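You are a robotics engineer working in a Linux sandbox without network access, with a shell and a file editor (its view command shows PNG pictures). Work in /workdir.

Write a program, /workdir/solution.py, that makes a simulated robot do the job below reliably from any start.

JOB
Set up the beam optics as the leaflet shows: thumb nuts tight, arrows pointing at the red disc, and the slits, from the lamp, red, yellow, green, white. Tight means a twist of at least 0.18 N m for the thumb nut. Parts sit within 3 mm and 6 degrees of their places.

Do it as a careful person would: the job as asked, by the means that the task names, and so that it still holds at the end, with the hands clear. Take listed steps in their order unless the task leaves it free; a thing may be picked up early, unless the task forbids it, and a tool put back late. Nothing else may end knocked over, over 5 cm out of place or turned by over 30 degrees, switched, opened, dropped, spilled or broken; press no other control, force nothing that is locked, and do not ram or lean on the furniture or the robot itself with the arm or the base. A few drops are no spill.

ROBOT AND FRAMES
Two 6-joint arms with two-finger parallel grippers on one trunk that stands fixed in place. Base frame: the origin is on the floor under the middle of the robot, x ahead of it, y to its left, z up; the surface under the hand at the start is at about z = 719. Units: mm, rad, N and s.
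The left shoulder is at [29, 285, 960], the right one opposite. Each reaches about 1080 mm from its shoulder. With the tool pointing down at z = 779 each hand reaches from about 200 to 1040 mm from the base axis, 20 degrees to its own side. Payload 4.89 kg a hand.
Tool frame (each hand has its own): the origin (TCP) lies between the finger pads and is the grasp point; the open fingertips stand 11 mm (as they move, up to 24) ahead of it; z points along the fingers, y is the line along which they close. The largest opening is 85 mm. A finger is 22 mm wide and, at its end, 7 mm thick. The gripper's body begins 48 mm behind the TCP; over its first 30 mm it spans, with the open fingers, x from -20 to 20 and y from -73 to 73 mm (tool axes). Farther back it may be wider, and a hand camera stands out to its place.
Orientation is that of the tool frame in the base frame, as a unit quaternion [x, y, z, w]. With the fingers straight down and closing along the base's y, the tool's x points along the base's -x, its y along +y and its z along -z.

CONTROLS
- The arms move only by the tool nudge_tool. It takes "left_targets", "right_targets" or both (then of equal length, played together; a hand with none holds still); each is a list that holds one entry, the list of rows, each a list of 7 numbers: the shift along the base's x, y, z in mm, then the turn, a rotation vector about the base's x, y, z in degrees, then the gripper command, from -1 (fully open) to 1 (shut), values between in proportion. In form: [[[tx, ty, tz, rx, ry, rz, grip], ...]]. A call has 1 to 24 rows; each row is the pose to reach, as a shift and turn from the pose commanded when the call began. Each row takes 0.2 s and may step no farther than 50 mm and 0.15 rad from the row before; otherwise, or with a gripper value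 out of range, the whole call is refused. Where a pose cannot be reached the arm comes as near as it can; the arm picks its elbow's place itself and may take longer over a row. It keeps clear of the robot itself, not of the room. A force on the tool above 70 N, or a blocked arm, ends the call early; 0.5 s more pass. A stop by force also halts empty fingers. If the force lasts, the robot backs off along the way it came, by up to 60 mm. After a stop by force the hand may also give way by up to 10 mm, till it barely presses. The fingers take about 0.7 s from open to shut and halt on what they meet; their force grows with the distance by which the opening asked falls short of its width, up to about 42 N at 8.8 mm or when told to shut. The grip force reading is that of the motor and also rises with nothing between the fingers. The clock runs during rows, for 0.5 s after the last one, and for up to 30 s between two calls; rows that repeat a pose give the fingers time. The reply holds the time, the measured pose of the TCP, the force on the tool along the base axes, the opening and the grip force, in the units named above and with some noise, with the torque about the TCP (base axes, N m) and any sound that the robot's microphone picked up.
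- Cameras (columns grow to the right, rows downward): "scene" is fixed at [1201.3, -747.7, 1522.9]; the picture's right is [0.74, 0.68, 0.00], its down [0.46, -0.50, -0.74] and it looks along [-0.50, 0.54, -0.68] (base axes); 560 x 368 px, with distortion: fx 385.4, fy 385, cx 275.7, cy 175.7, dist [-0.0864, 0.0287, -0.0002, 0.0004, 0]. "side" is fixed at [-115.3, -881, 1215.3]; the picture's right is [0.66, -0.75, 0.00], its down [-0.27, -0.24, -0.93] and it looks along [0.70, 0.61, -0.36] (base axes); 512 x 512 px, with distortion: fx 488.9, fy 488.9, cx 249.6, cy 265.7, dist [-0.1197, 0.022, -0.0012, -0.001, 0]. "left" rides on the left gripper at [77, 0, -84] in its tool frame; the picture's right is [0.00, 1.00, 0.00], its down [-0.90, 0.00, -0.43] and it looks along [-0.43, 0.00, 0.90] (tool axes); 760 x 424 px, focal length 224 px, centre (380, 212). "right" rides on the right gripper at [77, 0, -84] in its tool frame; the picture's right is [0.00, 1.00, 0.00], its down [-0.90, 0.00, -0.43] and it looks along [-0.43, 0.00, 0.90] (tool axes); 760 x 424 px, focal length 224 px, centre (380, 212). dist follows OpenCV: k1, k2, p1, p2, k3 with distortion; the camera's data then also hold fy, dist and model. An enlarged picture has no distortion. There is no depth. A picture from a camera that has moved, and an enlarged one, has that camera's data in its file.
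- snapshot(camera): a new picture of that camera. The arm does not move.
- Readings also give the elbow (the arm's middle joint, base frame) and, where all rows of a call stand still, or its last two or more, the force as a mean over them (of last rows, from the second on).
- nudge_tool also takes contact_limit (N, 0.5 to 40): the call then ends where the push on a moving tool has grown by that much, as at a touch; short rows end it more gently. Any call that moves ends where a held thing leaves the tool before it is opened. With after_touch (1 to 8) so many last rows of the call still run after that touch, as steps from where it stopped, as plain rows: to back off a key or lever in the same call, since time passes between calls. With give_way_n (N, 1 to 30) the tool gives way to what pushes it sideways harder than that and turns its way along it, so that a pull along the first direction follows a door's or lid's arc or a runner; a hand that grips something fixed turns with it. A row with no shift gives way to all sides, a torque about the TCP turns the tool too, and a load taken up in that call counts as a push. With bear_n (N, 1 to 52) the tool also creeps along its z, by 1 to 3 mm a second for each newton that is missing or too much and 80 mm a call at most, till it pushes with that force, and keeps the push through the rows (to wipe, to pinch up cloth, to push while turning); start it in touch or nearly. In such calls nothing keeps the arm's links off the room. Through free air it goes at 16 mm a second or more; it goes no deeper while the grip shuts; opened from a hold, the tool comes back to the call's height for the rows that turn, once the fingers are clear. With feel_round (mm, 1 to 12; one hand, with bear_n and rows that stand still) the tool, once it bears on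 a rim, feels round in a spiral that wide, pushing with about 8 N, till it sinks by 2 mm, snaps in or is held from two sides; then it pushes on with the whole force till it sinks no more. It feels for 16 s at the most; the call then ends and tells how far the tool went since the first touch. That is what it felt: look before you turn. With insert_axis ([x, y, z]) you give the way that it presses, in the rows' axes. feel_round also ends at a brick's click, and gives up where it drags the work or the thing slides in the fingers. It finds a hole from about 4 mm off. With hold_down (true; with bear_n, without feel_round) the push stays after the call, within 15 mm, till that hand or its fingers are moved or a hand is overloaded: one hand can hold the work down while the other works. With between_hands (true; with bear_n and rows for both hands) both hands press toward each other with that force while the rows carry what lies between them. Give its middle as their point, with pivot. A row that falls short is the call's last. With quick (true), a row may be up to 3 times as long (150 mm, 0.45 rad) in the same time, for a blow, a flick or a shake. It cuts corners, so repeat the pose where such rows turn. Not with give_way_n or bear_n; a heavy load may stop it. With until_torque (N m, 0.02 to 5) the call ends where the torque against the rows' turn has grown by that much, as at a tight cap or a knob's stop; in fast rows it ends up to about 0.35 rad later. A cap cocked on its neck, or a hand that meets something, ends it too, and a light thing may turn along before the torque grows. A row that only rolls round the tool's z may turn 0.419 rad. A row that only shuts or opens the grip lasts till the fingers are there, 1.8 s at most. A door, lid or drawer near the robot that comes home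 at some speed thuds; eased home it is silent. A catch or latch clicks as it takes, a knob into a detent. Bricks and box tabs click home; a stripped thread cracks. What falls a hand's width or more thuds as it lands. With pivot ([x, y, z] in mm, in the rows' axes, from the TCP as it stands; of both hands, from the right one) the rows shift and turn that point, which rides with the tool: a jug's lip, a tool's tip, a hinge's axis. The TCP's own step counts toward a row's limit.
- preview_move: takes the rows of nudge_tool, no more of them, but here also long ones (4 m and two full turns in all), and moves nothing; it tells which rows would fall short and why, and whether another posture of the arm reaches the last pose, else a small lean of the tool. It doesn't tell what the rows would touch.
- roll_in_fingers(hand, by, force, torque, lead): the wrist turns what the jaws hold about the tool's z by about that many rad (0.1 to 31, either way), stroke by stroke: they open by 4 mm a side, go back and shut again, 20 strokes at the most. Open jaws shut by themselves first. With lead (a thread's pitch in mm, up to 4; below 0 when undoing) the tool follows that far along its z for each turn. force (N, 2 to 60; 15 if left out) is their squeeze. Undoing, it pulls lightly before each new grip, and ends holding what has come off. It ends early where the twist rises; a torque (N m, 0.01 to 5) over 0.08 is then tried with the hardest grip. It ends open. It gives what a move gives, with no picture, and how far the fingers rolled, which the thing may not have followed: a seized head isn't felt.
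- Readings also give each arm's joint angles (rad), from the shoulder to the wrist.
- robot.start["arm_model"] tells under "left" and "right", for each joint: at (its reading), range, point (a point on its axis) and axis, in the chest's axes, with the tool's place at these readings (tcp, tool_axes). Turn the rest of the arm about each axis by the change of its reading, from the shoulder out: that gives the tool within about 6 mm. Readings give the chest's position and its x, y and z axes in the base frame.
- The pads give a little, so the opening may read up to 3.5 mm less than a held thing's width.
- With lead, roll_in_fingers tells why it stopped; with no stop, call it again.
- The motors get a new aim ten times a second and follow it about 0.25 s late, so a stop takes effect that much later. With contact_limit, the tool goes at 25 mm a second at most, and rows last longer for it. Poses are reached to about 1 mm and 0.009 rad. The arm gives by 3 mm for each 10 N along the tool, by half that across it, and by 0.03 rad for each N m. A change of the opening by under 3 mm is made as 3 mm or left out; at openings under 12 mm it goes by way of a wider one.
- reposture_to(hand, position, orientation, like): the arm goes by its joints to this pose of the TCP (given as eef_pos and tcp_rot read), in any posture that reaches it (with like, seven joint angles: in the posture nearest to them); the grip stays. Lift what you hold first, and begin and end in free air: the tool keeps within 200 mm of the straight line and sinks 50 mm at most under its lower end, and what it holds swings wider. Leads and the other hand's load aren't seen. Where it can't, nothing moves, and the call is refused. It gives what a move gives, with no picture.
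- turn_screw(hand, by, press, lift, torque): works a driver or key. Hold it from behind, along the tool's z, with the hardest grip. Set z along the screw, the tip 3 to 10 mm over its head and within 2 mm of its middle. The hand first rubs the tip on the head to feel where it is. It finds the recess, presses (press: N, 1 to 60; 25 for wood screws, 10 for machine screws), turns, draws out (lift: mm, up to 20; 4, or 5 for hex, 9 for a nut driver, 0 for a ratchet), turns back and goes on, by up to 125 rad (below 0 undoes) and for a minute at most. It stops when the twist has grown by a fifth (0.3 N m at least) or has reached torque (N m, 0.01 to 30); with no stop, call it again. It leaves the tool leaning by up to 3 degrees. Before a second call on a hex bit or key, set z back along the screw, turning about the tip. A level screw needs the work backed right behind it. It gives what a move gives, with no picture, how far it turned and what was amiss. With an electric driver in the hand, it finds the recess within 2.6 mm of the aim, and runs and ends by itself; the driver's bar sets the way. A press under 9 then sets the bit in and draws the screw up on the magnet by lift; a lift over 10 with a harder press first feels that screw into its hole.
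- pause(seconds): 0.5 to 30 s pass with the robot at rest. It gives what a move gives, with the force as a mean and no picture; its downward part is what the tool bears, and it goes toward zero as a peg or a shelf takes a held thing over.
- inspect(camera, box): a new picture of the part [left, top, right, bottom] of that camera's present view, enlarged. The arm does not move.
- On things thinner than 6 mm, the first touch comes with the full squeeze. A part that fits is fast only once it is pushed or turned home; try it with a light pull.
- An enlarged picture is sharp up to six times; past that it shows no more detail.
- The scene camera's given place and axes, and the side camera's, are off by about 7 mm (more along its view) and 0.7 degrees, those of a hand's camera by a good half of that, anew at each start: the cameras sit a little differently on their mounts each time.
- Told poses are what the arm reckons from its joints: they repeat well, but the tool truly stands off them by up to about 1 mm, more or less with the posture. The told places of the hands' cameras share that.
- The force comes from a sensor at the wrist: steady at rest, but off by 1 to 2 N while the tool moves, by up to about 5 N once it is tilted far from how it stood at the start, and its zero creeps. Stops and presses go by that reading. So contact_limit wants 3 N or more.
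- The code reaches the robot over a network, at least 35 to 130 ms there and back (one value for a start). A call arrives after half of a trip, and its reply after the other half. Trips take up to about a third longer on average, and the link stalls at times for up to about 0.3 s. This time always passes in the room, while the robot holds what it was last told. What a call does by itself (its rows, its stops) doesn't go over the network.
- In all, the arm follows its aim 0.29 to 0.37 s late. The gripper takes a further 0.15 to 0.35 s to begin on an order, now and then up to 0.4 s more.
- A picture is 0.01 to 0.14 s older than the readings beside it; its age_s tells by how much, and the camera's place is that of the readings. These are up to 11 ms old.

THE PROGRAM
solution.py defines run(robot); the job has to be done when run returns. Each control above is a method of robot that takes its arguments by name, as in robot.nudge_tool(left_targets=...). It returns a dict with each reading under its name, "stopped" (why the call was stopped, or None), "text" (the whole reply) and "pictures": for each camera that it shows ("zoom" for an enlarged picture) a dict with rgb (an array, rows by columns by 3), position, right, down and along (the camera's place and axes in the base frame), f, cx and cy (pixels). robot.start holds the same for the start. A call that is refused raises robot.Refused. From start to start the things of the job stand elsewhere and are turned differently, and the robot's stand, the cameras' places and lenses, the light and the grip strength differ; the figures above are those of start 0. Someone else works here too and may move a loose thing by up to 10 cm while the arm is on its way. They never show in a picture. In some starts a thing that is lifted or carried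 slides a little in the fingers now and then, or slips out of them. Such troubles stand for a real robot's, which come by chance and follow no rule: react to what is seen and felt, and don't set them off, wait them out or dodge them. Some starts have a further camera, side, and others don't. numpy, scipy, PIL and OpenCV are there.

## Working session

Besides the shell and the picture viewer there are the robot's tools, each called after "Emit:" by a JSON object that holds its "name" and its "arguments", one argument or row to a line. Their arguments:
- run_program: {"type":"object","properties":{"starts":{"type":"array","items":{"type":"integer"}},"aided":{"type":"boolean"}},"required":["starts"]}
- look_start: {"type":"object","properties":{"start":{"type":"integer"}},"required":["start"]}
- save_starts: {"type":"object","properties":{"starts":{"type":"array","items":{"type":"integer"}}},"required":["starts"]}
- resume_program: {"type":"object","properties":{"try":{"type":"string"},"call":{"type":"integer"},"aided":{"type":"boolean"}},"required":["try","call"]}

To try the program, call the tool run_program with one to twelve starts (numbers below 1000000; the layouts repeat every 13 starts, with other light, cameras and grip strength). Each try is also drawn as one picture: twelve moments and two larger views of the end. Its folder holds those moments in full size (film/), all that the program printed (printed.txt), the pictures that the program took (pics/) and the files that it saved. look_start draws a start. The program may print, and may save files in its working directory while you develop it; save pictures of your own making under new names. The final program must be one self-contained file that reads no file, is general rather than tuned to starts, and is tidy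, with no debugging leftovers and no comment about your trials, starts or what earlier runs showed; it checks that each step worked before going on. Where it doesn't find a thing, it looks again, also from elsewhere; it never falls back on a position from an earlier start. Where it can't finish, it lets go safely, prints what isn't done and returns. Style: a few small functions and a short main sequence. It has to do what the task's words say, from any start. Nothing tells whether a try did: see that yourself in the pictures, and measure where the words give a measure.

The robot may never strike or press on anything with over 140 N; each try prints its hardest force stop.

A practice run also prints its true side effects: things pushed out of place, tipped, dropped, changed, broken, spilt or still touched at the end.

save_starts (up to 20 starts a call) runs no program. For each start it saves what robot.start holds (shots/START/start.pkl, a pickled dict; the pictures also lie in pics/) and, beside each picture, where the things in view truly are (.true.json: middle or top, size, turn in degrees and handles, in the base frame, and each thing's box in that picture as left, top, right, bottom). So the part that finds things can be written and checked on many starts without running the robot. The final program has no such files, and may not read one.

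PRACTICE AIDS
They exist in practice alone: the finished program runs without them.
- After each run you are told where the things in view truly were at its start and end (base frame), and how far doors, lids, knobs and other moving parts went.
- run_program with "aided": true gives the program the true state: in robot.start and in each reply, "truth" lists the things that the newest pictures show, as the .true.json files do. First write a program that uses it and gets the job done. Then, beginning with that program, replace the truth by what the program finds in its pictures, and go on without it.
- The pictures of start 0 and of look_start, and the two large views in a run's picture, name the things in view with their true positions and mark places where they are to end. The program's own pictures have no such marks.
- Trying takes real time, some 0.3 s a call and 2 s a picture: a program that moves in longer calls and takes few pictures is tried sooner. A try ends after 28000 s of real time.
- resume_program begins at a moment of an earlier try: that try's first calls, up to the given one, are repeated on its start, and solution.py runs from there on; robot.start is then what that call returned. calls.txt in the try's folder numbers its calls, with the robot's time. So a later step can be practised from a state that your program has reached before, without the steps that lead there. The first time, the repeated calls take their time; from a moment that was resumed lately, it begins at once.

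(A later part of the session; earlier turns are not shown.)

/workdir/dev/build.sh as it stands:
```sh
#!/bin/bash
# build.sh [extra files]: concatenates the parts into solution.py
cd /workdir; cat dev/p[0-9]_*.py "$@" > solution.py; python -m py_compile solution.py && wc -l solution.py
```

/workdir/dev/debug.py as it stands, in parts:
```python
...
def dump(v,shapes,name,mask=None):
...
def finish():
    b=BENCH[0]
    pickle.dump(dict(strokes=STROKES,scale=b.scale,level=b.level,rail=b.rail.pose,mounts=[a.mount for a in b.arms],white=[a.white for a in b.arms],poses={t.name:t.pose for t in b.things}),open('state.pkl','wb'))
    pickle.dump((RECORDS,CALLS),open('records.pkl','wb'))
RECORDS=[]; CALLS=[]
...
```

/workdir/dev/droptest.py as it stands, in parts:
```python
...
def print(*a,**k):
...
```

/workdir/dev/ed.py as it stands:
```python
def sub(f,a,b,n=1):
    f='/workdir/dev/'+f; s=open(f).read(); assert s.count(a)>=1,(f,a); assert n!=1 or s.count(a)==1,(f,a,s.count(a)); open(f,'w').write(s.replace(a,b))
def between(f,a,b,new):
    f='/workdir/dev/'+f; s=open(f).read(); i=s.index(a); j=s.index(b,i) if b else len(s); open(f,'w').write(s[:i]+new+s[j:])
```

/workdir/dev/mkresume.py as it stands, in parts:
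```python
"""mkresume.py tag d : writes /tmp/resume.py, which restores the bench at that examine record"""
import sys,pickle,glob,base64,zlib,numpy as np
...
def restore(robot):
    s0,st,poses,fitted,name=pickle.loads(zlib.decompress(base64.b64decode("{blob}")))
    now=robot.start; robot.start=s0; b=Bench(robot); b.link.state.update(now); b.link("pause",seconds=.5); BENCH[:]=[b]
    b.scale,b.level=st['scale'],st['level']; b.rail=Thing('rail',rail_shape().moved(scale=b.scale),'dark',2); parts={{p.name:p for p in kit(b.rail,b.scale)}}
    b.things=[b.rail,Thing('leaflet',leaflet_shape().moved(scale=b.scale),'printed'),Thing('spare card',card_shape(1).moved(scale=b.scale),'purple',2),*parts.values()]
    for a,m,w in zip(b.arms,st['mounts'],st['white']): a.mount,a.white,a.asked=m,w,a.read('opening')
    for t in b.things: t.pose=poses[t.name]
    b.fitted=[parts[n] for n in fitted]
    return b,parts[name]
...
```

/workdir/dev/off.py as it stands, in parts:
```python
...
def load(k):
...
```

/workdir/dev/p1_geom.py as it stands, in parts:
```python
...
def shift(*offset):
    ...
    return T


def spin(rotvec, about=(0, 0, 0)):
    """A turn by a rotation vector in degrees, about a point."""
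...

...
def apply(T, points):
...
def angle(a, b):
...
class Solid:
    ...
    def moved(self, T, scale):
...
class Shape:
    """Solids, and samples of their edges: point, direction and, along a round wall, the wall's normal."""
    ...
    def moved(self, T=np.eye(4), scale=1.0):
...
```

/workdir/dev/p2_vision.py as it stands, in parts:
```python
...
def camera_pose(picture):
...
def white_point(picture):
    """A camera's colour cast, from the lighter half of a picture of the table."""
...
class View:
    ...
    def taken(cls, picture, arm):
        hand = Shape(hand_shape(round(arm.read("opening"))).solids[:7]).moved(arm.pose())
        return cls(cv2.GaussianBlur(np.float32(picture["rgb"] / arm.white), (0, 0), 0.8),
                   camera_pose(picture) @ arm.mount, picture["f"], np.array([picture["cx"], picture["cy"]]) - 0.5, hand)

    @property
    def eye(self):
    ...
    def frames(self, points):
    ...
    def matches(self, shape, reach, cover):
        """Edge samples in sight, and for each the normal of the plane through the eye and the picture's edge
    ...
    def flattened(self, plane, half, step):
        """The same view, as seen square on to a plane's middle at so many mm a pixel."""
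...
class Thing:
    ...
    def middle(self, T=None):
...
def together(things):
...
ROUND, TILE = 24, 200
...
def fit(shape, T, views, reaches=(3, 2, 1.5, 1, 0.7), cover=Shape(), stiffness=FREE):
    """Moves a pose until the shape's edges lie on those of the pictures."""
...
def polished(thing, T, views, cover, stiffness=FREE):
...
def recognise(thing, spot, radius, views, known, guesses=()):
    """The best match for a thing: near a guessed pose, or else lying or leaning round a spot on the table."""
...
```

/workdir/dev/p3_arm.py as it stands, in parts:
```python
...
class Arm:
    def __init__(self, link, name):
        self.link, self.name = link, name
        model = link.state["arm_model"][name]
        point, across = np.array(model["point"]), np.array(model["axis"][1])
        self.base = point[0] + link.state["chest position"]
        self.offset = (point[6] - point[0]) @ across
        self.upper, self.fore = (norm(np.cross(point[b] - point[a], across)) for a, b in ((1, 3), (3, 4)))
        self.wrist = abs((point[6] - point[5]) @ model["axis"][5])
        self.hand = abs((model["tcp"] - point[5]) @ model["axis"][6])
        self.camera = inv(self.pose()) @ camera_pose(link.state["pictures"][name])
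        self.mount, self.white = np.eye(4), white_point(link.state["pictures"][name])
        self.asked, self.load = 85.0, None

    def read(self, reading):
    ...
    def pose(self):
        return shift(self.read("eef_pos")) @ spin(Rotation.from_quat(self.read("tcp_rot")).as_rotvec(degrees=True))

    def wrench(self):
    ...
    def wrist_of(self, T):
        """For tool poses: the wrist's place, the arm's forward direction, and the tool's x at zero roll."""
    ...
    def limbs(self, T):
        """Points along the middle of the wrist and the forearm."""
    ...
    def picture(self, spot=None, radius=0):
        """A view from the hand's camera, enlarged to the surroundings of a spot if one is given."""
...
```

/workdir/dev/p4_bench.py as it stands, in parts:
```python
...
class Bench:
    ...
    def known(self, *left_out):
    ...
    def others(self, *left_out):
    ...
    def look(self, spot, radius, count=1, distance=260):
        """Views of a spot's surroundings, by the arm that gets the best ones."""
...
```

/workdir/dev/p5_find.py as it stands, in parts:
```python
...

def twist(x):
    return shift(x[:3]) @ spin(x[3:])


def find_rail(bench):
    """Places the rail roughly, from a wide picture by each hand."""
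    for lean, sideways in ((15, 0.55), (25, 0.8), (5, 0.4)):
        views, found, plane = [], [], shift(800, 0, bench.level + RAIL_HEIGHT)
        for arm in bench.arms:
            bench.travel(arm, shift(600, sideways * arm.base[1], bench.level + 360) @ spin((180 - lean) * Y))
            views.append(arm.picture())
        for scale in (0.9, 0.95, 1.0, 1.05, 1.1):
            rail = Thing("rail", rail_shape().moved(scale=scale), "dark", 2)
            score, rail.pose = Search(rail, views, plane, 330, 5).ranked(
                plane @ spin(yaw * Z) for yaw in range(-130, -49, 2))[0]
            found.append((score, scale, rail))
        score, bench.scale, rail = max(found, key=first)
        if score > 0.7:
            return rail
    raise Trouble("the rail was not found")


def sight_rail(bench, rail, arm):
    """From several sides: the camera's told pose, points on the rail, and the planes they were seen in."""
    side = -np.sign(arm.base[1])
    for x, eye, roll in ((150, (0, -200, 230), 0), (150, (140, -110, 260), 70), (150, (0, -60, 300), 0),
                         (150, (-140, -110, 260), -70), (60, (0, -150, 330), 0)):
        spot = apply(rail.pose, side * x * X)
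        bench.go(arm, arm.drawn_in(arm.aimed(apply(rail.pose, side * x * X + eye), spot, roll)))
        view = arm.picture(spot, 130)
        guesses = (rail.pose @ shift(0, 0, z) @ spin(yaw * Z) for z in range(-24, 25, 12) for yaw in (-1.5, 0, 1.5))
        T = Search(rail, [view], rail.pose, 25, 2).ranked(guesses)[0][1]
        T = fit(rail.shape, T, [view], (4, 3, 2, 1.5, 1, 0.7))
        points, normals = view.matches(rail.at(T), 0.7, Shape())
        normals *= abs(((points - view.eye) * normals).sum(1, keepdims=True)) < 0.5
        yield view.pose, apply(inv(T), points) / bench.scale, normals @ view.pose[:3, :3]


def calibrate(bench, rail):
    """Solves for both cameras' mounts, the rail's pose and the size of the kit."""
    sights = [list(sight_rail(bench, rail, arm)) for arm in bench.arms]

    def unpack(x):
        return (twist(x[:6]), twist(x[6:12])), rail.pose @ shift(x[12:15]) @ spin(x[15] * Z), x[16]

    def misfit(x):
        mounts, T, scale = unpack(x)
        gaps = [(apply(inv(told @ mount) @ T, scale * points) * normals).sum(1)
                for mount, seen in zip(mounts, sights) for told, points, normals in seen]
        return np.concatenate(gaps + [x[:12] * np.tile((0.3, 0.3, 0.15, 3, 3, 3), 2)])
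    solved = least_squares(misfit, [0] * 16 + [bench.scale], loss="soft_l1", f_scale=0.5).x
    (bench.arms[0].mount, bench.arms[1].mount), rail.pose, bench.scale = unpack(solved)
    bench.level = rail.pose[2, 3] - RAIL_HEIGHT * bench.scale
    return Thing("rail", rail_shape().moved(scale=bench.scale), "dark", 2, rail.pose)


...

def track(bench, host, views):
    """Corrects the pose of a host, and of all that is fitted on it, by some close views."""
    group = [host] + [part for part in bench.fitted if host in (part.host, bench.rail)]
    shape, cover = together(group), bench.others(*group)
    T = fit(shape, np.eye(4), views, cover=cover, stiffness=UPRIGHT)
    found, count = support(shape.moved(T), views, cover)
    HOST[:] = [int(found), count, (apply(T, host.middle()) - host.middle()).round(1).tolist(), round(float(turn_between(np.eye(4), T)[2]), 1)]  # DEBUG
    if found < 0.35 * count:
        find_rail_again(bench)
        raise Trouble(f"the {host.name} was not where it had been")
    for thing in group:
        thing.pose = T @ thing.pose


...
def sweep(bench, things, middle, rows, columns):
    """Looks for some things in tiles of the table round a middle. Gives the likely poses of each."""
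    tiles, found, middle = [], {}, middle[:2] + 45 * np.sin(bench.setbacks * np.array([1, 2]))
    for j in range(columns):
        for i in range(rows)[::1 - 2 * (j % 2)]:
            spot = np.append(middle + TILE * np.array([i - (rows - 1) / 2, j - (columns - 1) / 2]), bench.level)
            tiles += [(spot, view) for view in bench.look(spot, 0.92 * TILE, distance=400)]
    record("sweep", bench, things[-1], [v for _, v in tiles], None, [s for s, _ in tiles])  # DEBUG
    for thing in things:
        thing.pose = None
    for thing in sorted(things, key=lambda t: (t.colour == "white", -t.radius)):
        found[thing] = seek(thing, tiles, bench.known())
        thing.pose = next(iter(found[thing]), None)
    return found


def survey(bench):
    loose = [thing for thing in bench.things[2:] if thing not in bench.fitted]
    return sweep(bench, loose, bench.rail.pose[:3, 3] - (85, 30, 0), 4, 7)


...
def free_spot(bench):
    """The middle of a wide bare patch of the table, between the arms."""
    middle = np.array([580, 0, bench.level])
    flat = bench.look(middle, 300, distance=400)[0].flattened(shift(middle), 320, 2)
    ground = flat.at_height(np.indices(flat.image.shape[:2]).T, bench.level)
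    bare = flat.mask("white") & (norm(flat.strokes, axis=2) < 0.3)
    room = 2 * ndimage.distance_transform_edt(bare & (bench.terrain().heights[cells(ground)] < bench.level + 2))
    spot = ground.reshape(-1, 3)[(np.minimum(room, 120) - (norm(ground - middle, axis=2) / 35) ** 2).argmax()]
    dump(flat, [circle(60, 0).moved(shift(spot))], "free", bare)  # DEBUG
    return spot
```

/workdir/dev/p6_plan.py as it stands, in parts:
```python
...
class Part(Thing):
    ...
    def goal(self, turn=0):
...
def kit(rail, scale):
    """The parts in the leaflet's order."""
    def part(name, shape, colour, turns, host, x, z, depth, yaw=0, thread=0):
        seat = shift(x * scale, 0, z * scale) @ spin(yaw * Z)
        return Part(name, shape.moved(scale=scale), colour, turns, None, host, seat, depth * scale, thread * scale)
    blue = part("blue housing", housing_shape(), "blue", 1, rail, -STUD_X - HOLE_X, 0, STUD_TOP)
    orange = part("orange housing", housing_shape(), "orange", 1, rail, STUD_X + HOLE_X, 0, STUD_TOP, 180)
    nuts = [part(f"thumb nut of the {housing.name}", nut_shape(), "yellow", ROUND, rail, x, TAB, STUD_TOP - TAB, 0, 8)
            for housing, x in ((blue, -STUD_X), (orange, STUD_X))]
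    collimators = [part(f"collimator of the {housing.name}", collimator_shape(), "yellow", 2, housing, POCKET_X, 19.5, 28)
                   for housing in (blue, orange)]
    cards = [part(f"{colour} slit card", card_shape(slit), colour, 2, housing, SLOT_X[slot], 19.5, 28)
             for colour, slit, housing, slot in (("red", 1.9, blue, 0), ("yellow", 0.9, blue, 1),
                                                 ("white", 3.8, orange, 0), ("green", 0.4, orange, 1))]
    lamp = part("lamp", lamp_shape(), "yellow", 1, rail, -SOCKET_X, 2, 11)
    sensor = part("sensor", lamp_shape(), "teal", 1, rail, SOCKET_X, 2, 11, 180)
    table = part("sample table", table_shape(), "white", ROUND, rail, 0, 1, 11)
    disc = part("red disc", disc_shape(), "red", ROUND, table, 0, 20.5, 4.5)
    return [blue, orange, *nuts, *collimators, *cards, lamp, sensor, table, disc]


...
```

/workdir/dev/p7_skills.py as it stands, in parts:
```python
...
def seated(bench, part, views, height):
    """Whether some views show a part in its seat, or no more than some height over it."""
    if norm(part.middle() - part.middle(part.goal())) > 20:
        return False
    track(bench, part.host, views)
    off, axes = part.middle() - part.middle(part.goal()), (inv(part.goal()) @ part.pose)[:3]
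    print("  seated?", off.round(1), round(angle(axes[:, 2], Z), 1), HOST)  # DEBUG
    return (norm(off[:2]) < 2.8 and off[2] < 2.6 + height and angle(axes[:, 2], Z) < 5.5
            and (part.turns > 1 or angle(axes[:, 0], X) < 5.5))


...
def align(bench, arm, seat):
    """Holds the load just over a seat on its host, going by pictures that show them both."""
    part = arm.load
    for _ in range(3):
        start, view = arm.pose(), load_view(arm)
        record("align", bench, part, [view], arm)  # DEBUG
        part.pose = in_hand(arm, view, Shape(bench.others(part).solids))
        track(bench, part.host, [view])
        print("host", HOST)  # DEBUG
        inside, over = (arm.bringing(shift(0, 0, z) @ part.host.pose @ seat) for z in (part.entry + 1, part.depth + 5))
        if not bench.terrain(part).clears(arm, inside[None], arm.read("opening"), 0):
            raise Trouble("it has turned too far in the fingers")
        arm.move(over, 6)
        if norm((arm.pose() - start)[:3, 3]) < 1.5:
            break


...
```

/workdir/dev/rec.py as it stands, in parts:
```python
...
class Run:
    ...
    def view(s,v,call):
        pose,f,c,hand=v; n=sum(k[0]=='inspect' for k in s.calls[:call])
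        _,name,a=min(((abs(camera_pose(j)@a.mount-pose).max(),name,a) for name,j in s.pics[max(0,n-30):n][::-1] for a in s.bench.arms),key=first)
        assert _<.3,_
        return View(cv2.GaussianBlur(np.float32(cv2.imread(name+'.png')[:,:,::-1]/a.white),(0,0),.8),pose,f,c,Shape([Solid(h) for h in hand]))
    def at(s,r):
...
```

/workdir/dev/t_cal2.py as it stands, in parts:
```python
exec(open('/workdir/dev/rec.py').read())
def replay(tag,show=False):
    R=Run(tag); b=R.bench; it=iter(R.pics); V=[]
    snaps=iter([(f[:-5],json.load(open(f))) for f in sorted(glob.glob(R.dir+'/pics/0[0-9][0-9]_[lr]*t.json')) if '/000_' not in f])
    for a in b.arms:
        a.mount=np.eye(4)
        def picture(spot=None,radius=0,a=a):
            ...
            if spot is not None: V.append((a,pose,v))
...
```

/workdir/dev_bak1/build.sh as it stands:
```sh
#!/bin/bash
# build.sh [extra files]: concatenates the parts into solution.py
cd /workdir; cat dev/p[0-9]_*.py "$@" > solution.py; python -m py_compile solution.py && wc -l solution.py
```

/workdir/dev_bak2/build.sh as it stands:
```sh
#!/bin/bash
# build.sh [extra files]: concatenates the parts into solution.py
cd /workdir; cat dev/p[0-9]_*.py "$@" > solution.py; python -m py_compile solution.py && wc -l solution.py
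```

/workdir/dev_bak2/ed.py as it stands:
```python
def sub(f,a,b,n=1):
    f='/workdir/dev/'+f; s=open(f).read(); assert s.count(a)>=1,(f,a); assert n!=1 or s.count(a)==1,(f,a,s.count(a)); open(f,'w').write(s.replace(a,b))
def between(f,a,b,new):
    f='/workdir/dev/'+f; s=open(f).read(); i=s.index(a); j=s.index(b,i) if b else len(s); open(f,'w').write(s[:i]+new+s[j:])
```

```bash
cd /workdir && cat > /tmp/t6.py <<'EOF'
exec(open('/workdir/dev/rec.py').read())
from dataclasses import replace
SHIFTED=np.diag([4,4,4,1e5,1e5,1e5])
def agreed(thing,match,views,cover,n=3):
    shifted=views
    for _ in range(n):
        shape=thing.at(match.pose)
        shifted=[replace(v,pose=inv(fit(shape,np.eye(4),[v],cover=cover,stiffness=SHIFTED))@v.pose) for v in views]
        match=polished(thing,match.pose,shifted,cover)
        yield match,shifted
for tag,ds in (('021_start78',(8,15,20,28,33,34,37,40,42,88,93,94,97)),('020_start71',(78,79)),('019_start62',(28,)),('019_start55',(71,)),('019_start61',(73,75,78)),('019_start65',(36,)),('020_start69',(25,)),('019_start59',(18,))):
  R=Run(tag)
  for d in ds:
    r=[x for x in R.recs if x['d']==d and x['kind']=='examine'][0]; b,p,views=R.at(r); m=p.middle(); spot=np.append(m[:2],b.level)
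    M=recognise(p,spot,40,views,b.known(p),[T for T in (p.pose,p.goal()) if norm((p.middle(T)-m)[:2])<30])
    if M.pose is None: print(tag,d,'none'); continue
    def s(M): return f'{M.likeness:.2f} {(p.middle(M.pose)-p.middle(p.goal())).round(1)} t{angle(M.pose[:3,2],Z):.1f}'
    A=list(agreed(p,M,views,b.others(p)))
    print(tag[-2:],d,p.name[:8],s(M),'|',f'{A[0][0].likeness:.2f}','|',s(A[-1][0]),[round(norm(v.eye-w.eye),1).item() for v,w in zip(views,A[-1][1])],flush=True)
    pickle.dump(M.pose,open(f'/tmp/pose_{tag}_{d}.pkl','wb'))
EOF
python /tmp/t6.py
```

```text
78 8 orange h 0.63 [1.3 1.3 0.7] t2.2 | 0.91 | 0.92 [1.2 1.4 0.8] t0.2 [0.3, 1.1, 1.5]
78 15 thumb nu 0.65 [-0.3  1.5  9.7] t3.4 | 0.71 | 0.70 [-0.3  1.5  9.7] t3.0 [0.3, 0.2, 0.5]
78 20 thumb nu 0.63 [-1.3  0.1  5.8] t2.1 | 0.76 | 0.89 [-0.9  0.5  6.7] t0.7 [0.1, 0.7, 1.0]
78 28 collimat 0.53 [ 4.2 -2.3  0.7] t11.8 | 0.53 | 0.53 [ 4.1 -2.3  0.8] t11.8 [0.1, 0.0, 0.1]
78 33 collimat 0.58 [-0.4 -2.  -1. ] t4.1 | 0.66 | 0.78 [-0.3 -0.4 -0.1] t0.7 [0.2, 0.7, 1.0]
78 34 collimat 0.52 [ 2.1 -0.1 -0. ] t4.8 | 0.60 | 0.62 [ 0.9 -0.   0.1] t0.7 [0.3, 0.8, 0.5]
78 37 collimat 0.53 [-1.3 -0.6 -0.7] t1.6 | 0.67 | 0.83 [-0.2 -0.3 -0.3] t0.4 [0.1, 1.0, 1.3]
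78 40 collimat 0.62 [ 2.2 -2.3  0.9] t7.4 | 0.67 | 0.73 [ 0.7 -1.   0.4] t3.0 [0.2, 0.5, 0.4]
78 42 collimat 0.45 [ 34.3 376.2 -23. ] t106.1 | 0.42 | 0.42 [ 34.2 376.4 -22.8] t106.6 [0.1, 0.0, 0.1]
78 88 collimat 0.60 [ 2.5 -3.1  1. ] t8.4 | 0.68 | 0.71 [ 1.8 -2.2  1. ] t4.9 [0.2, 0.5, 0.4]
78 93 green sl 0.64 [ 2.2 -0.6  0.8] t5.1 | 0.69 | 0.71 [ 1.3 -0.4  1. ] t2.8 [0.2, 0.3, 0.2]
78 94 green sl 0.65 [ 2.1 -0.7  0.6] t5.6 | 0.63 | 0.62 [ 1.3 -0.6  1.1] t2.8 [0.1, 0.3, 0.1]
78 97 green sl 0.66 [ 3.9 -1.9  0.7] t6.2 | 0.67 | 0.66 [ 3.7 -1.9  0.8] t5.9 [0.0, 0.2, 0.1]
71 78 sample t 0.39 [ 86.9 199.   56.9] t88.0 | 0.40 | 0.40 [ 87.1 199.   56.7] t88.1 [0.0, 0.1, 0.0]
71 79 sample t 0.59 [ 55.4 152.9  20.8] t112.9 | 0.63 | 0.62 [ 52.8 149.6  25.9] t112.9 [0.0, 0.2, 0.1]
62 28 thumb nu 0.44 [   8.6 -120.2    0. ] t96.7 | 0.52 | 0.47 [   7.7 -121.1   -2.4] t96.9 [0.0, 0.1, 0.0]
55 71 yellow s 0.45 [ 65.3  22.1 -38.9] t136.7 | 0.44 | 0.40 [ 65.6  15.6 -40.6] t136.2 [0.1, 0.4, 0.0]
61 73 white sl 0.42 [ 59.5  99.7 -11.8] t140.5 | 0.42 | 0.41 [ 59.8  99.9 -11.9] t140.3 [0.1, 0.3, 0.1]
61 75 white sl 0.48 [ 62.2  70.6 -51. ] t82.8 | 0.45 | 0.44 [ 61.9  71.  -50.1] t85.1 [0.1, 0.6, 0.1]
61 78 white sl 0.33 [ 44.9 109.3 -49.3] t91.6 | 0.33 | 0.32 [ 44.1 111.8 -46.8] t89.4 [0.1, 0.1, 0.1]
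65 36 collimat 0.41 [ 14.8  55.7 -27.1] t94.7 | 0.41 | 0.42 [ 14.8  55.6 -27. ] t95.0 [0.0, 0.0, 0.0]Traceback (most recent call last):
  File "/tmp/t6.py", line 12, in <module>
    R=Run(tag)
  File "<string>", line 11, in __init__
FileNotFoundError: [Errno 2] No such file or directory: '/workdir/runs/020_start69/state.pkl'
```

```bash
cd /workdir && cat > dev/t_kin.py <<'EOF'
__name__='x'
exec(open('/workdir/dev/t_cal2.py').read())
import os
def screws(arm,T):
    wrist,forward,back=arm.wrist_of(T); across=np.cross(Z,forward); L=arm.limbs(T); elbow=L[3]+2*(L[6]-L[3])
    return [(Z,arm.base),(across,arm.base),(across,elbow),(across,arm.base+wrist),(back,arm.base+wrist)]
def obs(v,shape,T0=np.eye(4)):
    T=fit(shape,T0,[v],(4,3,3,2,1.5,1,.7)); P,N=v.matches(shape.moved(T),.7,Shape()); ok=N.any(1)&(abs(((P-v.eye)*N).sum(1))<.5)
    k=np.flatnonzero(ok); k=k[::max(1,len(k)//60)]
    return apply(inv(T),P[k]),N[k]@v.pose[:3,:3]
def gather(tag):
    f=f'/tmp/kin_{tag}.pkl'
    if os.path.exists(f): return pickle.load(open(f,'rb'))
    R,V,rail=replay(tag); G=[]
    G.append([(R.bench.arms.index(a),pose,screws(a,pose@inv(a.camera)),*obs(v,rail.at())) for a,pose,v in V])
    R=Run(tag); seen=set()
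    for r in R.recs:
        if r['kind']!='examine' or len(r['views'])<3 or 'orange housing' not in r['fitted']: continue
        p=R.parts[r['part']]
        for t in R.bench.things: t.pose=r['poses'][t.name]
        if norm(p.middle()-p.middle(p.goal()))>12 or p.name in seen: continue
        seen.add(p.name); b,p,views=R.at(r); shape=together([b.rail]+b.fitted); g=[]
        for v in views:
            _,h,pose=min(((abs(camera_pose(j)@a.mount-v.pose).max(),h,camera_pose(j)) for _,j in R.pics for h,a in enumerate(b.arms)),key=first)
            g.append((h,pose,screws(b.arms[h],pose@inv(b.arms[h].camera)),*obs(v,shape)))
        G.append(g)
    out=G,R.st['mounts']; pickle.dump(out,open(f,'wb')); return out
for tag in sys.argv[1:]:
    G,M=gather(tag); print(tag,[''.join('LR'[o[0]] for o in g) for g in G])
    def res(x,prior=None):
        out=[]
        for g in G:
            A=[];B=[]; c=np.vstack([o[3] for o in g]).mean(0)
            for h,told,S,P,N in g:
                y=x[11*h:]; C=told@M[h]@twist(y[:6])
                for (ax,pt),q in zip(S,y[6:11]): C=spin(q*ax,pt)@C
                n=N@C[:3,:3].T; B.append(((P-C[:3,3])*n).sum(1)); A.append(np.c_[n,np.cross(P-c,n)[:,2],((P-c)*n).sum(1)*(g is G[0])])
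            A=np.vstack(A);B=np.concatenate(B); out.append(B-A@np.linalg.lstsq(A,B,rcond=None)[0])
        return out if prior is None else np.concatenate(out+[x*np.tile(prior,2)])
    rms=lambda x:np.array([r.std() for r in res(x)])
    print(' as is',rms(np.zeros(22)))
    for w in (1e3,5):
        x=least_squares(res,np.zeros(22),args=([.1,.1,.1,1,1,1]+[w]*5,)).x; print(' fit  ',rms(x)); print('     ',x[:11],x[11:])
EOF
python dev/t_kin.py 021_start78 021_start81 018_start55
```

```text
021_start78 0.95 [ 1. -4.  1.] 0.936 [ 799.1 -131.   739.8] [0.72 0.58 0.52 0.49 0.64 0.67 0.52 0.56 0.54 0.63] 7
021_start78 ['LLLLLRRRRR', 'RRR', 'RRR', 'RRR', 'RRR', 'RRR', 'RRR', 'RRR', 'RRR', 'LLL', 'RRR', 'RRR', 'RRR']
 as is [0.34 0.79 0.74 0.67 0.82 0.85 0.73 0.93 0.87 0.63 0.64 0.96 1.05]
 fit   [0.55 0.6  0.63 0.66 0.66 0.86 0.6  0.76 0.71 0.61 0.53 0.59 0.84]
      [ 0.02 -0.59 -0.22 -0.13 -0.06  0.04  0.    0.   -0.   -0.    0.  ] [-2.66 -0.58  0.54  0.06  0.29  0.22  0.   -0.   -0.   -0.    0.  ]
 fit   [0.32 0.33 0.27 0.66 0.3  0.87 0.38 0.59 0.54 0.58 0.32 0.38 0.63]
      [-0.41 -0.83  0.03 -0.11  0.03 -0.    0.05 -0.14  0.18 -0.2   0.09] [-3.18 -1.45  0.45 -0.07  0.56  0.16  0.06 -0.08  0.01 -0.13  0.26]
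021_start81 0.9 [-6.  1.  1.] 0.933 [ 861.3 -111.4  739.6] [0.64 0.58 0.53 0.44 0.64 0.66 0.51 0.55 0.54 0.6 ] 7
021_start81 ['LLLLLRRRRR', 'RRR', 'RRR', 'LLL', 'RRR', 'RRR', 'RRR', 'RRR', 'RRR', 'LLL', 'RRR', 'RRR', 'RRR']
 as is [0.3  0.3  0.29 0.45 0.4  0.54 0.42 0.51 0.47 0.35 0.39 0.33 0.27]
 fit   [0.31 0.29 0.24 0.41 0.31 0.56 0.39 0.41 0.42 0.32 0.29 0.34 0.26]
      [-0.3  -0.69 -0.16 -0.16  0.03  0.01  0.   -0.   -0.   -0.   -0.  ] [-0.88  1.04 -0.15  0.18  0.13  0.01 -0.   -0.   -0.   -0.    0.  ]
 fit   [0.3  0.28 0.21 0.38 0.32 0.51 0.38 0.42 0.43 0.3  0.28 0.33 0.26]
      [-0.5  -0.93  0.07 -0.18  0.05  0.02 -0.03 -0.12 -0.01 -0.1  -0.01] [-1.22  0.74  0.02  0.15  0.23 -0.07 -0.09 -0.16 -0.03  0.01  0.03]
018_start55 0.9 [-7.  2.  0.] 0.935 [ 861.7 -112.1  740.2] [0.6  0.56 0.48 0.44 0.58 0.7  0.54 0.53 0.56 0.62] 7
018_start55 ['LLLLLRRRRR', 'RRR', 'RRR', 'LLL', 'RRR', 'RRR', 'RRR']
 as is [0.36 0.28 0.25 0.3  0.43 0.42 0.52]
 fit   [0.37 0.22 0.24 0.31 0.36 0.34 0.43]
      [-0.07 -0.42 -0.   -0.08  0.01 -0.04 -0.   -0.   -0.   -0.   -0.  ] [ 0.58  1.15 -0.51  0.13 -0.08 -0.06 -0.    0.   -0.   -0.   -0.  ]
 fit   [0.31 0.23 0.23 0.29 0.31 0.26 0.4 ]
      [-0.3  -0.78  0.63 -0.07  0.02 -0.03 -0.04 -0.11 -0.04 -0.06 -0.06] [ 0.81  1.46 -0.28  0.21 -0.1  -0.17 -0.09 -0.07  0.05 -0.17 -0.07]
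```

```bash
cd /workdir && cat > /tmp/t7.py <<'EOF'
import sys; tags=sys.argv[1:]; sys.argv=sys.argv[:1]
exec(open('/workdir/dev/t_kin.py').read())
for tag in tags:
    G,M=gather(tag)
    extra=[next((g for g in G[1:] if g[0][0]==h),None) for h in (0,1)]; train=[G[0]]+[g for g in extra if g]
    def res(x,GG,prior=None):
        out=[]
        for g in GG:
            A=[];B=[]; c=np.vstack([o[3] for o in g]).mean(0)
            for h,told,S,P,N in g:
                y=x[14*h:]; C=told@twist(y[:6])
                for (ax,pt),q in zip(S,y[6:11]): C=spin(q*ax,pt)@C
                C=shift(y[11:14])@C
                n=N@C[:3,:3].T; B.append(((P-C[:3,3])*n).sum(1)); A.append(np.c_[n,np.cross(P-c,n)[:,2],((P-c)*n).sum(1)*(g is G[0])])
            A=np.vstack(A);B=np.concatenate(B); out.append(B-A@np.linalg.lstsq(A,B,rcond=None)[0])
        return out if prior is None else np.concatenate(out+[x*np.tile(prior,2)])
    o=[]; N=1e3
    for name,w in (('mount',[N]*8),('j5',[N,N,N,N,10,N,N,N]),('j45',[N,N,N,10,10,N,N,N]),('j45t',[N,N,N,10,10,2,2,2]),('j1245',[30,30,N,10,10,N,N,N]),('all',[30,30,20,10,10,N,N,N])):
        x=least_squares(res,np.zeros(28),args=(train,[.2,.2,.1,2,2,2]+w)).x; r=np.array([r.std() for r in res(x,[g for g in G if not any(g is t for t in train)])])
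        o.append(f'{name} {r.mean():.2f}')
    print(tag,*o,x[6:11],x[20:25],flush=True)
EOF
(python /tmp/t7.py 021_start78 021_start81 018_start55 021_start79 018_start61 | grep mount) & (python /tmp/t7.py 021_start82 021_start84 018_start53 018_start59 | grep mount); wait
```

```text
021_start78 mount 0.78 j5 0.55 j45 0.55 j45t 0.54 j1245 0.54 all 0.54 [-0.   -0.01  0.01 -0.09  0.09] [ 0.04 -0.02 -0.01  0.02  0.27]
021_start81 mount 0.37 j5 0.37 j45 0.36 j45t 0.36 j1245 0.36 all 0.36 [ 0.01 -0.01 -0.05 -0.05 -0.03] [-0.   -0.01 -0.03 -0.04  0.05]
018_start55 mount 0.37 j5 0.34 j45 0.33 j45t 0.33 j1245 0.33 all 0.33 [-0.02 -0.04 -0.05 -0.03 -0.05] [-0.    0.02  0.01 -0.12 -0.02]
021_start79 mount 0.40 j5 0.41 j45 0.40 j45t 0.41 j1245 0.41 all 0.41 [ 0.02  0.02  0.01 -0.08  0.04] [ 0.   -0.03 -0.05 -0.07  0.01]
018_start61 mount 0.49 j5 0.48 j45 0.47 j45t 0.47 j1245 0.48 all 0.48 [ 0.   -0.01  0.03  0.01 -0.06] [ 0.02 -0.   -0.05 -0.03 -0.02]
021_start82 mount 0.35 j5 0.32 j45 0.32 j45t 0.32 j1245 0.32 all 0.33 [-0.01  0.02  0.02 -0.02  0.02] [ 0.02 -0.02 -0.05  0.01 -0.05]
021_start84 mount 0.63 j5 0.61 j45 0.60 j45t 0.59 j1245 0.59 all 0.58 [-0.02 -0.03 -0.05 -0.06 -0.03] [ 0.02  0.02  0.01 -0.09 -0.  ]
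018_start53 mount 0.31 j5 0.27 j45 0.28 j45t 0.28 j1245 0.28 all 0.28 [-0.   -0.01  0.   -0.05  0.06] [ 0.   -0.01 -0.04 -0.03 -0.  ]
018_start59 mount 0.41 j5 0.40 j45 0.40 j45t 0.39 j1245 0.40 all 0.40 [ 0.02 -0.    0.03 -0.09  0.03] [ 0.03 -0.01 -0.    0.03  0.09]
```

```bash
cd /workdir && python - <<'EOF'
exec(open('/workdir/dev/ed.py').read())
sub('p3_arm.py','''        self.mount, self.white = np.eye(4), white_point(link.state["pictures"][name])
''','''        self.mount, self.bend, self.white = np.eye(4), 0.0, white_point(link.state["pictures"][name])
''')
sub('p3_arm.py','''        return shift(self.read("eef_pos")) @ spin(Rotation.from_quat(self.read("tcp_rot")).as_rotvec(degrees=True))
''','''        rotvec = Rotation.from_quat(self.read("tcp_rot")).as_rotvec(degrees=True)
        return self.true_tool(shift(self.read("eef_pos")) @ spin(rotvec))

    def true_tool(self, told):
        """Corrects a tool pose for the angle by which the middle joint of the wrist stands off its reading."""
        wrist, _, back = self.wrist_of(told)
        return spin(self.bend * back, self.base + wrist) @ told

    def true_camera(self, told):
        return self.true_tool(told @ inv(self.camera)) @ self.camera @ self.mount
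''')
sub('p2_vision.py','''        return cls(cv2.GaussianBlur(np.float32(picture["rgb"] / arm.white), (0, 0), 0.8),
                   camera_pose(picture) @ arm.mount, picture["f"], np.array([picture["cx"], picture["cy"]]) - 0.5, hand)
''','''        image = cv2.GaussianBlur(np.float32(picture["rgb"] / arm.white), (0, 0), 0.8)
        centre = np.array([picture["cx"], picture["cy"]]) - 0.5
        return cls(image, arm.true_camera(camera_pose(picture)), picture["f"], centre, hand)
''')
between('p5_find.py','    for x, eye, roll in (','        spot = apply(rail.pose','''    oblique = [(150, (150 * k, -105, 245), roll * k) for k in (1, -1) for roll in (0, 70)]
    for x, eye, roll in [(150, (0, -200, 230), 0), *oblique, (150, (0, -60, 300), 0), (60, (0, -150, 330), 0)]:
''')
between('p5_find.py','def calibrate(','    bench.level = rail.pose','''def calibrate(bench, rail):
    """Solves for the errors of both cameras' mounts and both wrists, the rail's pose and the size of the kit."""
    rough, sights = rail.pose, [(arm, *sight) for arm in bench.arms for sight in sight_rail(bench, rail, arm)]

    def adopt(x):
        for arm, errors in zip(bench.arms, (x[:7], x[7:14])):
            arm.mount, arm.bend = shift(errors[:3]) @ spin(errors[3:6]), errors[6]
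        rail.pose, bench.scale = rough @ shift(x[14:17]) @ spin(x[17] * Z), x[18]

    def misfit(x):
        adopt(x)
        gaps = [(apply(inv(arm.true_camera(told)) @ rail.pose, bench.scale * points) * normals).sum(1)
                for arm, told, points, normals in sights]
        return np.concatenate(gaps + [x[:14] * np.tile((0.3, 0.3, 0.15, 3, 3, 3, 15), 2)])
    adopt(least_squares(misfit, [0] * 18 + [bench.scale], loss="soft_l1", f_scale=0.5).x)
''')
sub('p5_find.py','''def twist(x):
    return shift(x[:3]) @ spin(x[3:])


''','')
sub('debug.py',"mounts=[a.mount for a in b.arms]","mounts=[a.mount for a in b.arms],bends=[a.bend for a in b.arms]")
sub('debug.py',"    b=BENCH[0]\n","    b=BENCH[0]\n    if b.rail is None: return\n")
sub('rec.py',"        s.pics=","        for a,q in zip(b.arms,s.st.get('bends',(0,0))): a.bend=q\n        s.pics=")
sub('rec.py',"abs(camera_pose(j)@a.mount-pose)","abs(a.true_camera(camera_pose(j))-pose)")
sub('t_cal2.py',"a.mount=np.eye(4)","a.mount=np.eye(4); a.bend=0")
sub('mkresume.py',"    for t in b.things: t.pose","    for a,q in zip(b.arms,st.get('bends',(0,0))): a.bend=q\n    for t in b.things: t.pose")
EOF
grep -n "twist(" dev/p*.py; ls runs/021*/d*free* runs/020_start77/d*free* | awk -F/ '!s[$2]++' > /tmp/l; ls runs/020_start{67,73}/d*free* | awk -F/ '!s[$2]++' >> /tmp/l; python dev/mont.py /tmp/m.png 4 1.2 $(cat /tmp/l)
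```

```text
(no output)
```

View /tmp/m.png

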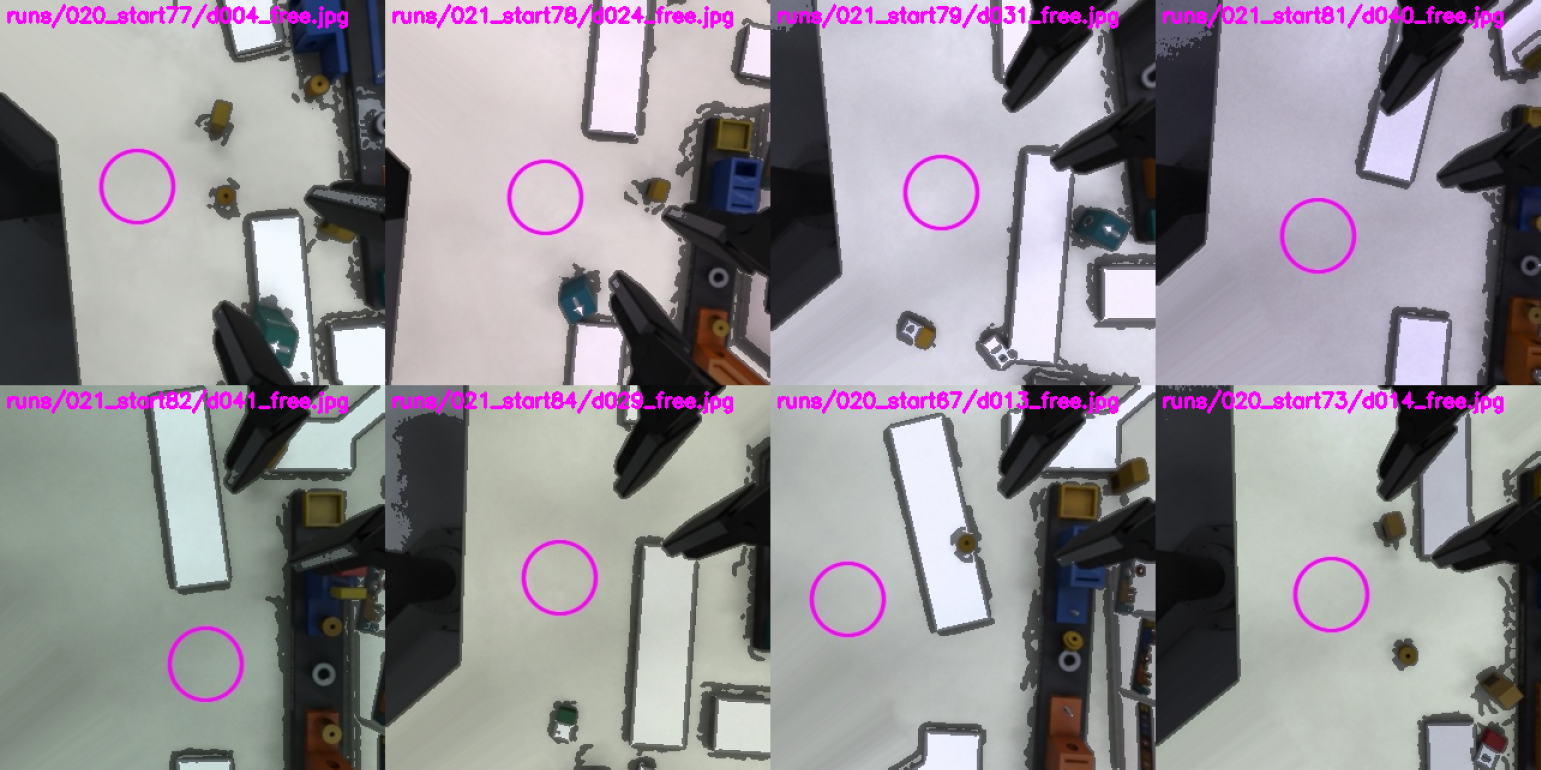

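```bash
cd /workdir && python - <<'EOF'
import glob,re,numpy as np
S={'seated':[],'host':[]}
for f in sorted(glob.glob('runs/01[89]*/log.txt')+glob.glob('runs/02[01]*/log.txt')):
    for l in open(f):
        if not l.startswith((' ','The')): p=l[:12]
        m=re.search(r'\[(\d+), (\d+), \[(.*?)\]',l)
        if m: S['seated' if 'seated' in l else 'host'].append((round(int(m[1])/max(1,int(m[2])),2),int(m[2]),f[5:16],p,m[3]))
for k,v in S.items():
    v.sort(); print(k,len(v),np.percentile([x[0] for x in v],[1,5,25,50]))
    for x in v[:9]: print('  ',x)
EOF
```

```text
seated 510 [0.64 0.68 0.84 0.89]
   (0.41, 1954, '021_start83', 'thumb nut of', '-3.0, -1.8, 0.0')
   (0.58, 2443, '021_start78', 'sample table', '-0.0, 0.3, 0.3')
   (0.58, 2979, '021_start78', 'orange housi', '1.7, 1.3, 0.1')
   (0.6, 1680, '021_start78', 'thumb nut of', '-0.9, 1.8, -0.0')
   (0.62, 1302, '021_start78', 'yellow slit ', '0.1, 0.1, 0.1')
   (0.64, 1194, '021_start78', 'green slit c', '1.5, 0.1, 0.1')
   (0.64, 1663, '021_start78', 'thumb nut of', '-0.9, -0.0, -0.2')
   (0.64, 2452, '021_start83', 'orange housi', '0.0, 0.5, 0.1')
   (0.64, 2711, '019_start55', 'blue housing', '-0.3, -0.0, -0.3')
host 967 [0.58 0.77 0.9  0.95]
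   (0.45, 124, '019_start57', 'collimator o', '-0.3, -0.5, 0.0')
   (0.49, 169, '021_start78', 'red disc 274', '-0.1, -0.9, 0.0')
   (0.52, 192, '021_start83', 'orange housi', '-0.2, 0.0, -0.0')
   (0.53, 379, '020_start71', 'sample table', '-0.4, -0.5, -0.0')
   (0.54, 508, '020_start71', 'sample table', '-0.8, -1.9, -0.0')
   (0.55, 343, '018_start60', 'blue housing', '0.1, -0.0, -0.0')
   (0.55, 384, '018_start60', 'blue housing', '-0.4, -0.1, -0.0')
   (0.57, 465, '020_start74', 'sample table', '0.2, -0.1, -0.0')
   (0.58, 55, '019_start61', 'orange housi', '0.1, 0.0, -0.0')
```

```bash
cd /workdir && python - <<'EOF'
import glob,re,numpy as np
rows=[]
for f in sorted(glob.glob('runs/01[89]*/log.txt')+glob.glob('runs/02[01]*/log.txt')):
    if 'start78' in f: continue
    for l in open(f):
        if not l.startswith((' ','The')): p=l[:10]
        if 'seated' in l:
            n=[float(x) for x in re.findall(r'-?\d+\.?\d*',l)]
            if np.hypot(*n[:2])<4 and n[3]<9: rows.append((round(np.hypot(*n[:2]),1).item(),n[2],n[3],p,f[5:16]))
print(len(rows))
print('xy',sorted(rows,key=lambda r:-r[0])[:7]); print('z',sorted([r for r in rows if 'thumb' not in r[3]],key=lambda r:-r[1])[:7]); print('tilt',sorted(rows,key=lambda r:-r[2])[:9])
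EOF
```

```text
474
xy [(3.9, 4.4, 6.3, 'blue housi', '019_start65'), (2.1, -0.8, 0.6, 'lamp 1504.', '020_start71'), (1.9, -1.1, 0.4, 'sensor 155', '021_start79'), (1.2, 0.3, 0.2, 'blue housi', '018_start56'), (1.2, -0.8, 1.4, 'white slit', '020_start69'), (1.1, 0.6, 2.2, 'thumb nut ', '018_start61'), (1.1, -0.7, 2.1, 'yellow sli', '020_start66')]
z [(3.9, 4.4, 6.3, 'blue housi', '019_start65'), (0.4, 1.3, 0.4, 'blue housi', '019_start58'), (0.6, 1.2, 0.1, 'blue housi', '018_start62'), (0.2, 1.2, 0.0, 'blue housi', '019_start62'), (0.2, 1.2, 0.1, 'blue housi', '021_start79'), (1.0, 1.1, 0.1, 'orange hou', '018_start60'), (0.3, 1.1, 0.2, 'blue housi', '019_start55')]
tilt [(3.9, 4.4, 6.3, 'blue housi', '019_start65'), (0.9, 0.0, 2.8, 'collimator', '021_start84'), (0.5, -1.0, 2.4, 'sample tab', '018_start59'), (0.9, -0.2, 2.4, 'red slit c', '020_start74'), (0.1, -0.5, 2.4, 'white slit', '020_start77'), (0.1, -0.3, 2.3, 'white slit', '019_start59'), (0.1, -0.4, 2.3, 'green slit', '020_start66'), (1.1, 0.6, 2.2, 'thumb nut ', '018_start61'), (1.0, -0.6, 2.1, 'yellow sli', '018_start55')]
```

```bash
cd /workdir && python - <<'EOF'
exec(open('/workdir/dev/ed.py').read())
sub('p5_find.py','''def track(bench, host, views):
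    """Corrects the pose of a host, and of all that is fitted on it, by some close views."""''','''def track(bench, host, views, least):
    """Corrects the pose of a host, and of all that is fitted on it, by views that bear out some share of it."""''')
sub('p5_find.py','found < 0.35 * count','found < least * count')
sub('p7_skills.py','track(bench, part.host, views)','track(bench, part.host, views, 0.52)')
sub('p7_skills.py','track(bench, part.host, [view])','track(bench, part.host, [view], 0.35)')
sub('p7_skills.py','part.middle(part.goal())) > 20:','part.middle(part.goal())) > 45:')
sub('p7_skills.py','''norm(off[:2]) < 2.8 and off[2] < 2.6 + height and angle(axes[:, 2], Z) < 5.5
            and (part.turns > 1 or angle(axes[:, 0], X) < 5.5))''','''norm(off[:2]) < 2.7 and off[2] < 2.2 + height and angle(axes[:, 2], Z) < 4.5
            and (part.turns > 1 or angle(axes[:, 0], X) < 5))''')
sub('p5_find.py','range(-130, -49, 2)','range(-144, -35, 2)')
sub('p5_find.py','''            spot = np.append(middle + TILE * np.array([i - (rows - 1) / 2, j - (columns - 1) / 2]), bench.level)
''','''            offset = bench.rail.pose[:2, :2] @ ((columns - 1) / 2 - j, i - (rows - 1) / 2)
            spot = np.append(middle + TILE * offset, bench.level)
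''')
sub('p5_find.py','bench.rail.pose[:3, 3] - (85, 30, 0), 4, 7)','apply(bench.rail.pose, (30, -85, 0)), 4, 7)')
sub('p5_find.py','''    flat = bench.look(middle, 300, distance=400)[0].flattened(shift(middle), 320, 2)
''','''    view, = bench.look(middle, 300, distance=400)
    flat = view.flattened(shift(middle), 320, 2)
''')
sub('p5_find.py','''(norm(flat.strokes, axis=2) < 0.3)''','''(norm(flat.strokes, axis=2) < 0.3) & view.frames(ground)''')
EOF
python - <<'EOF'
import json,glob,numpy as np
Q=[]
for n in range(13):
    T={}
    for f in glob.glob(f'/workdir/shots/{n}/pics/*.true.json'):
        for t in json.load(open(f))['things']:
            if 'centre' in t: T[(t['name'],tuple(t['centre']))]=t
    r=[t for t in T.values() if 'rail' in t['name']][0]; a=np.radians(r['yaw']); R=np.array([[np.cos(a),-np.sin(a)],[np.sin(a),np.cos(a)]])
    P=np.array([t['centre'] for t in T.values() if any(k in t['name'] for k in ('housing','colli','slit card','lamp','sensor','sample','disc','nut'))])
    Q.append((P-r['centre'])[:,:2]@R)
print(np.array([np.r_[q.min(0),q.max(0)] for q in Q]).round().T)
EOF
```

```text
[[-518. -468. -439. -331. -430. -468. -438. -508. -464. -459. -472. -357.
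  -464.]
 [-349. -412. -283. -355. -381. -410. -334. -340. -345. -383. -384. -388.
  -346.]
 [ 535.  548.  531.  566.  576.  579.  535.  549.  547.  594.  554.  453.
   559.]
 [ 147.  141.  211.  145.  184.  165.  131.  115.  100.  213.  161.  137.
   172.]]
```

```bash
cd /workdir && rm -rf dev_bak3; cp -r dev dev_bak3; dev/build.sh dev/debug.py; cat > dev/undefined.py <<'EOF'
import ast,builtins,sys,re
src=open(sys.argv[1]).read(); t=ast.parse(src)
bound=set(dir(builtins))
for n in ast.walk(t):
    if isinstance(n,(ast.FunctionDef,ast.ClassDef)): bound.add(n.name)
    elif isinstance(n,ast.Name) and not isinstance(n.ctx,ast.Load): bound.add(n.id)
    elif isinstance(n,ast.arg): bound.add(n.arg)
    elif isinstance(n,ast.alias): bound.add((n.asname or n.name).split('.')[0])
    elif isinstance(n,ast.ExceptHandler) and n.name: bound.add(n.name)
print('undefined',{n.id for n in ast.walk(t) if isinstance(n,ast.Name)}-bound)
print('unused',[b for b in bound-set(dir(builtins)) if len(re.findall(r'\b'+re.escape(b)+r'\b',src))<2])
EOF
cat dev/p[0-9]_*.py | grep -v '# DEBUG' > /tmp/clean.py; python dev/undefined.py /tmp/clean.py
```

```text
1603 solution.py
undefined set()
unused ['run', '__add__', '__call__']
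```

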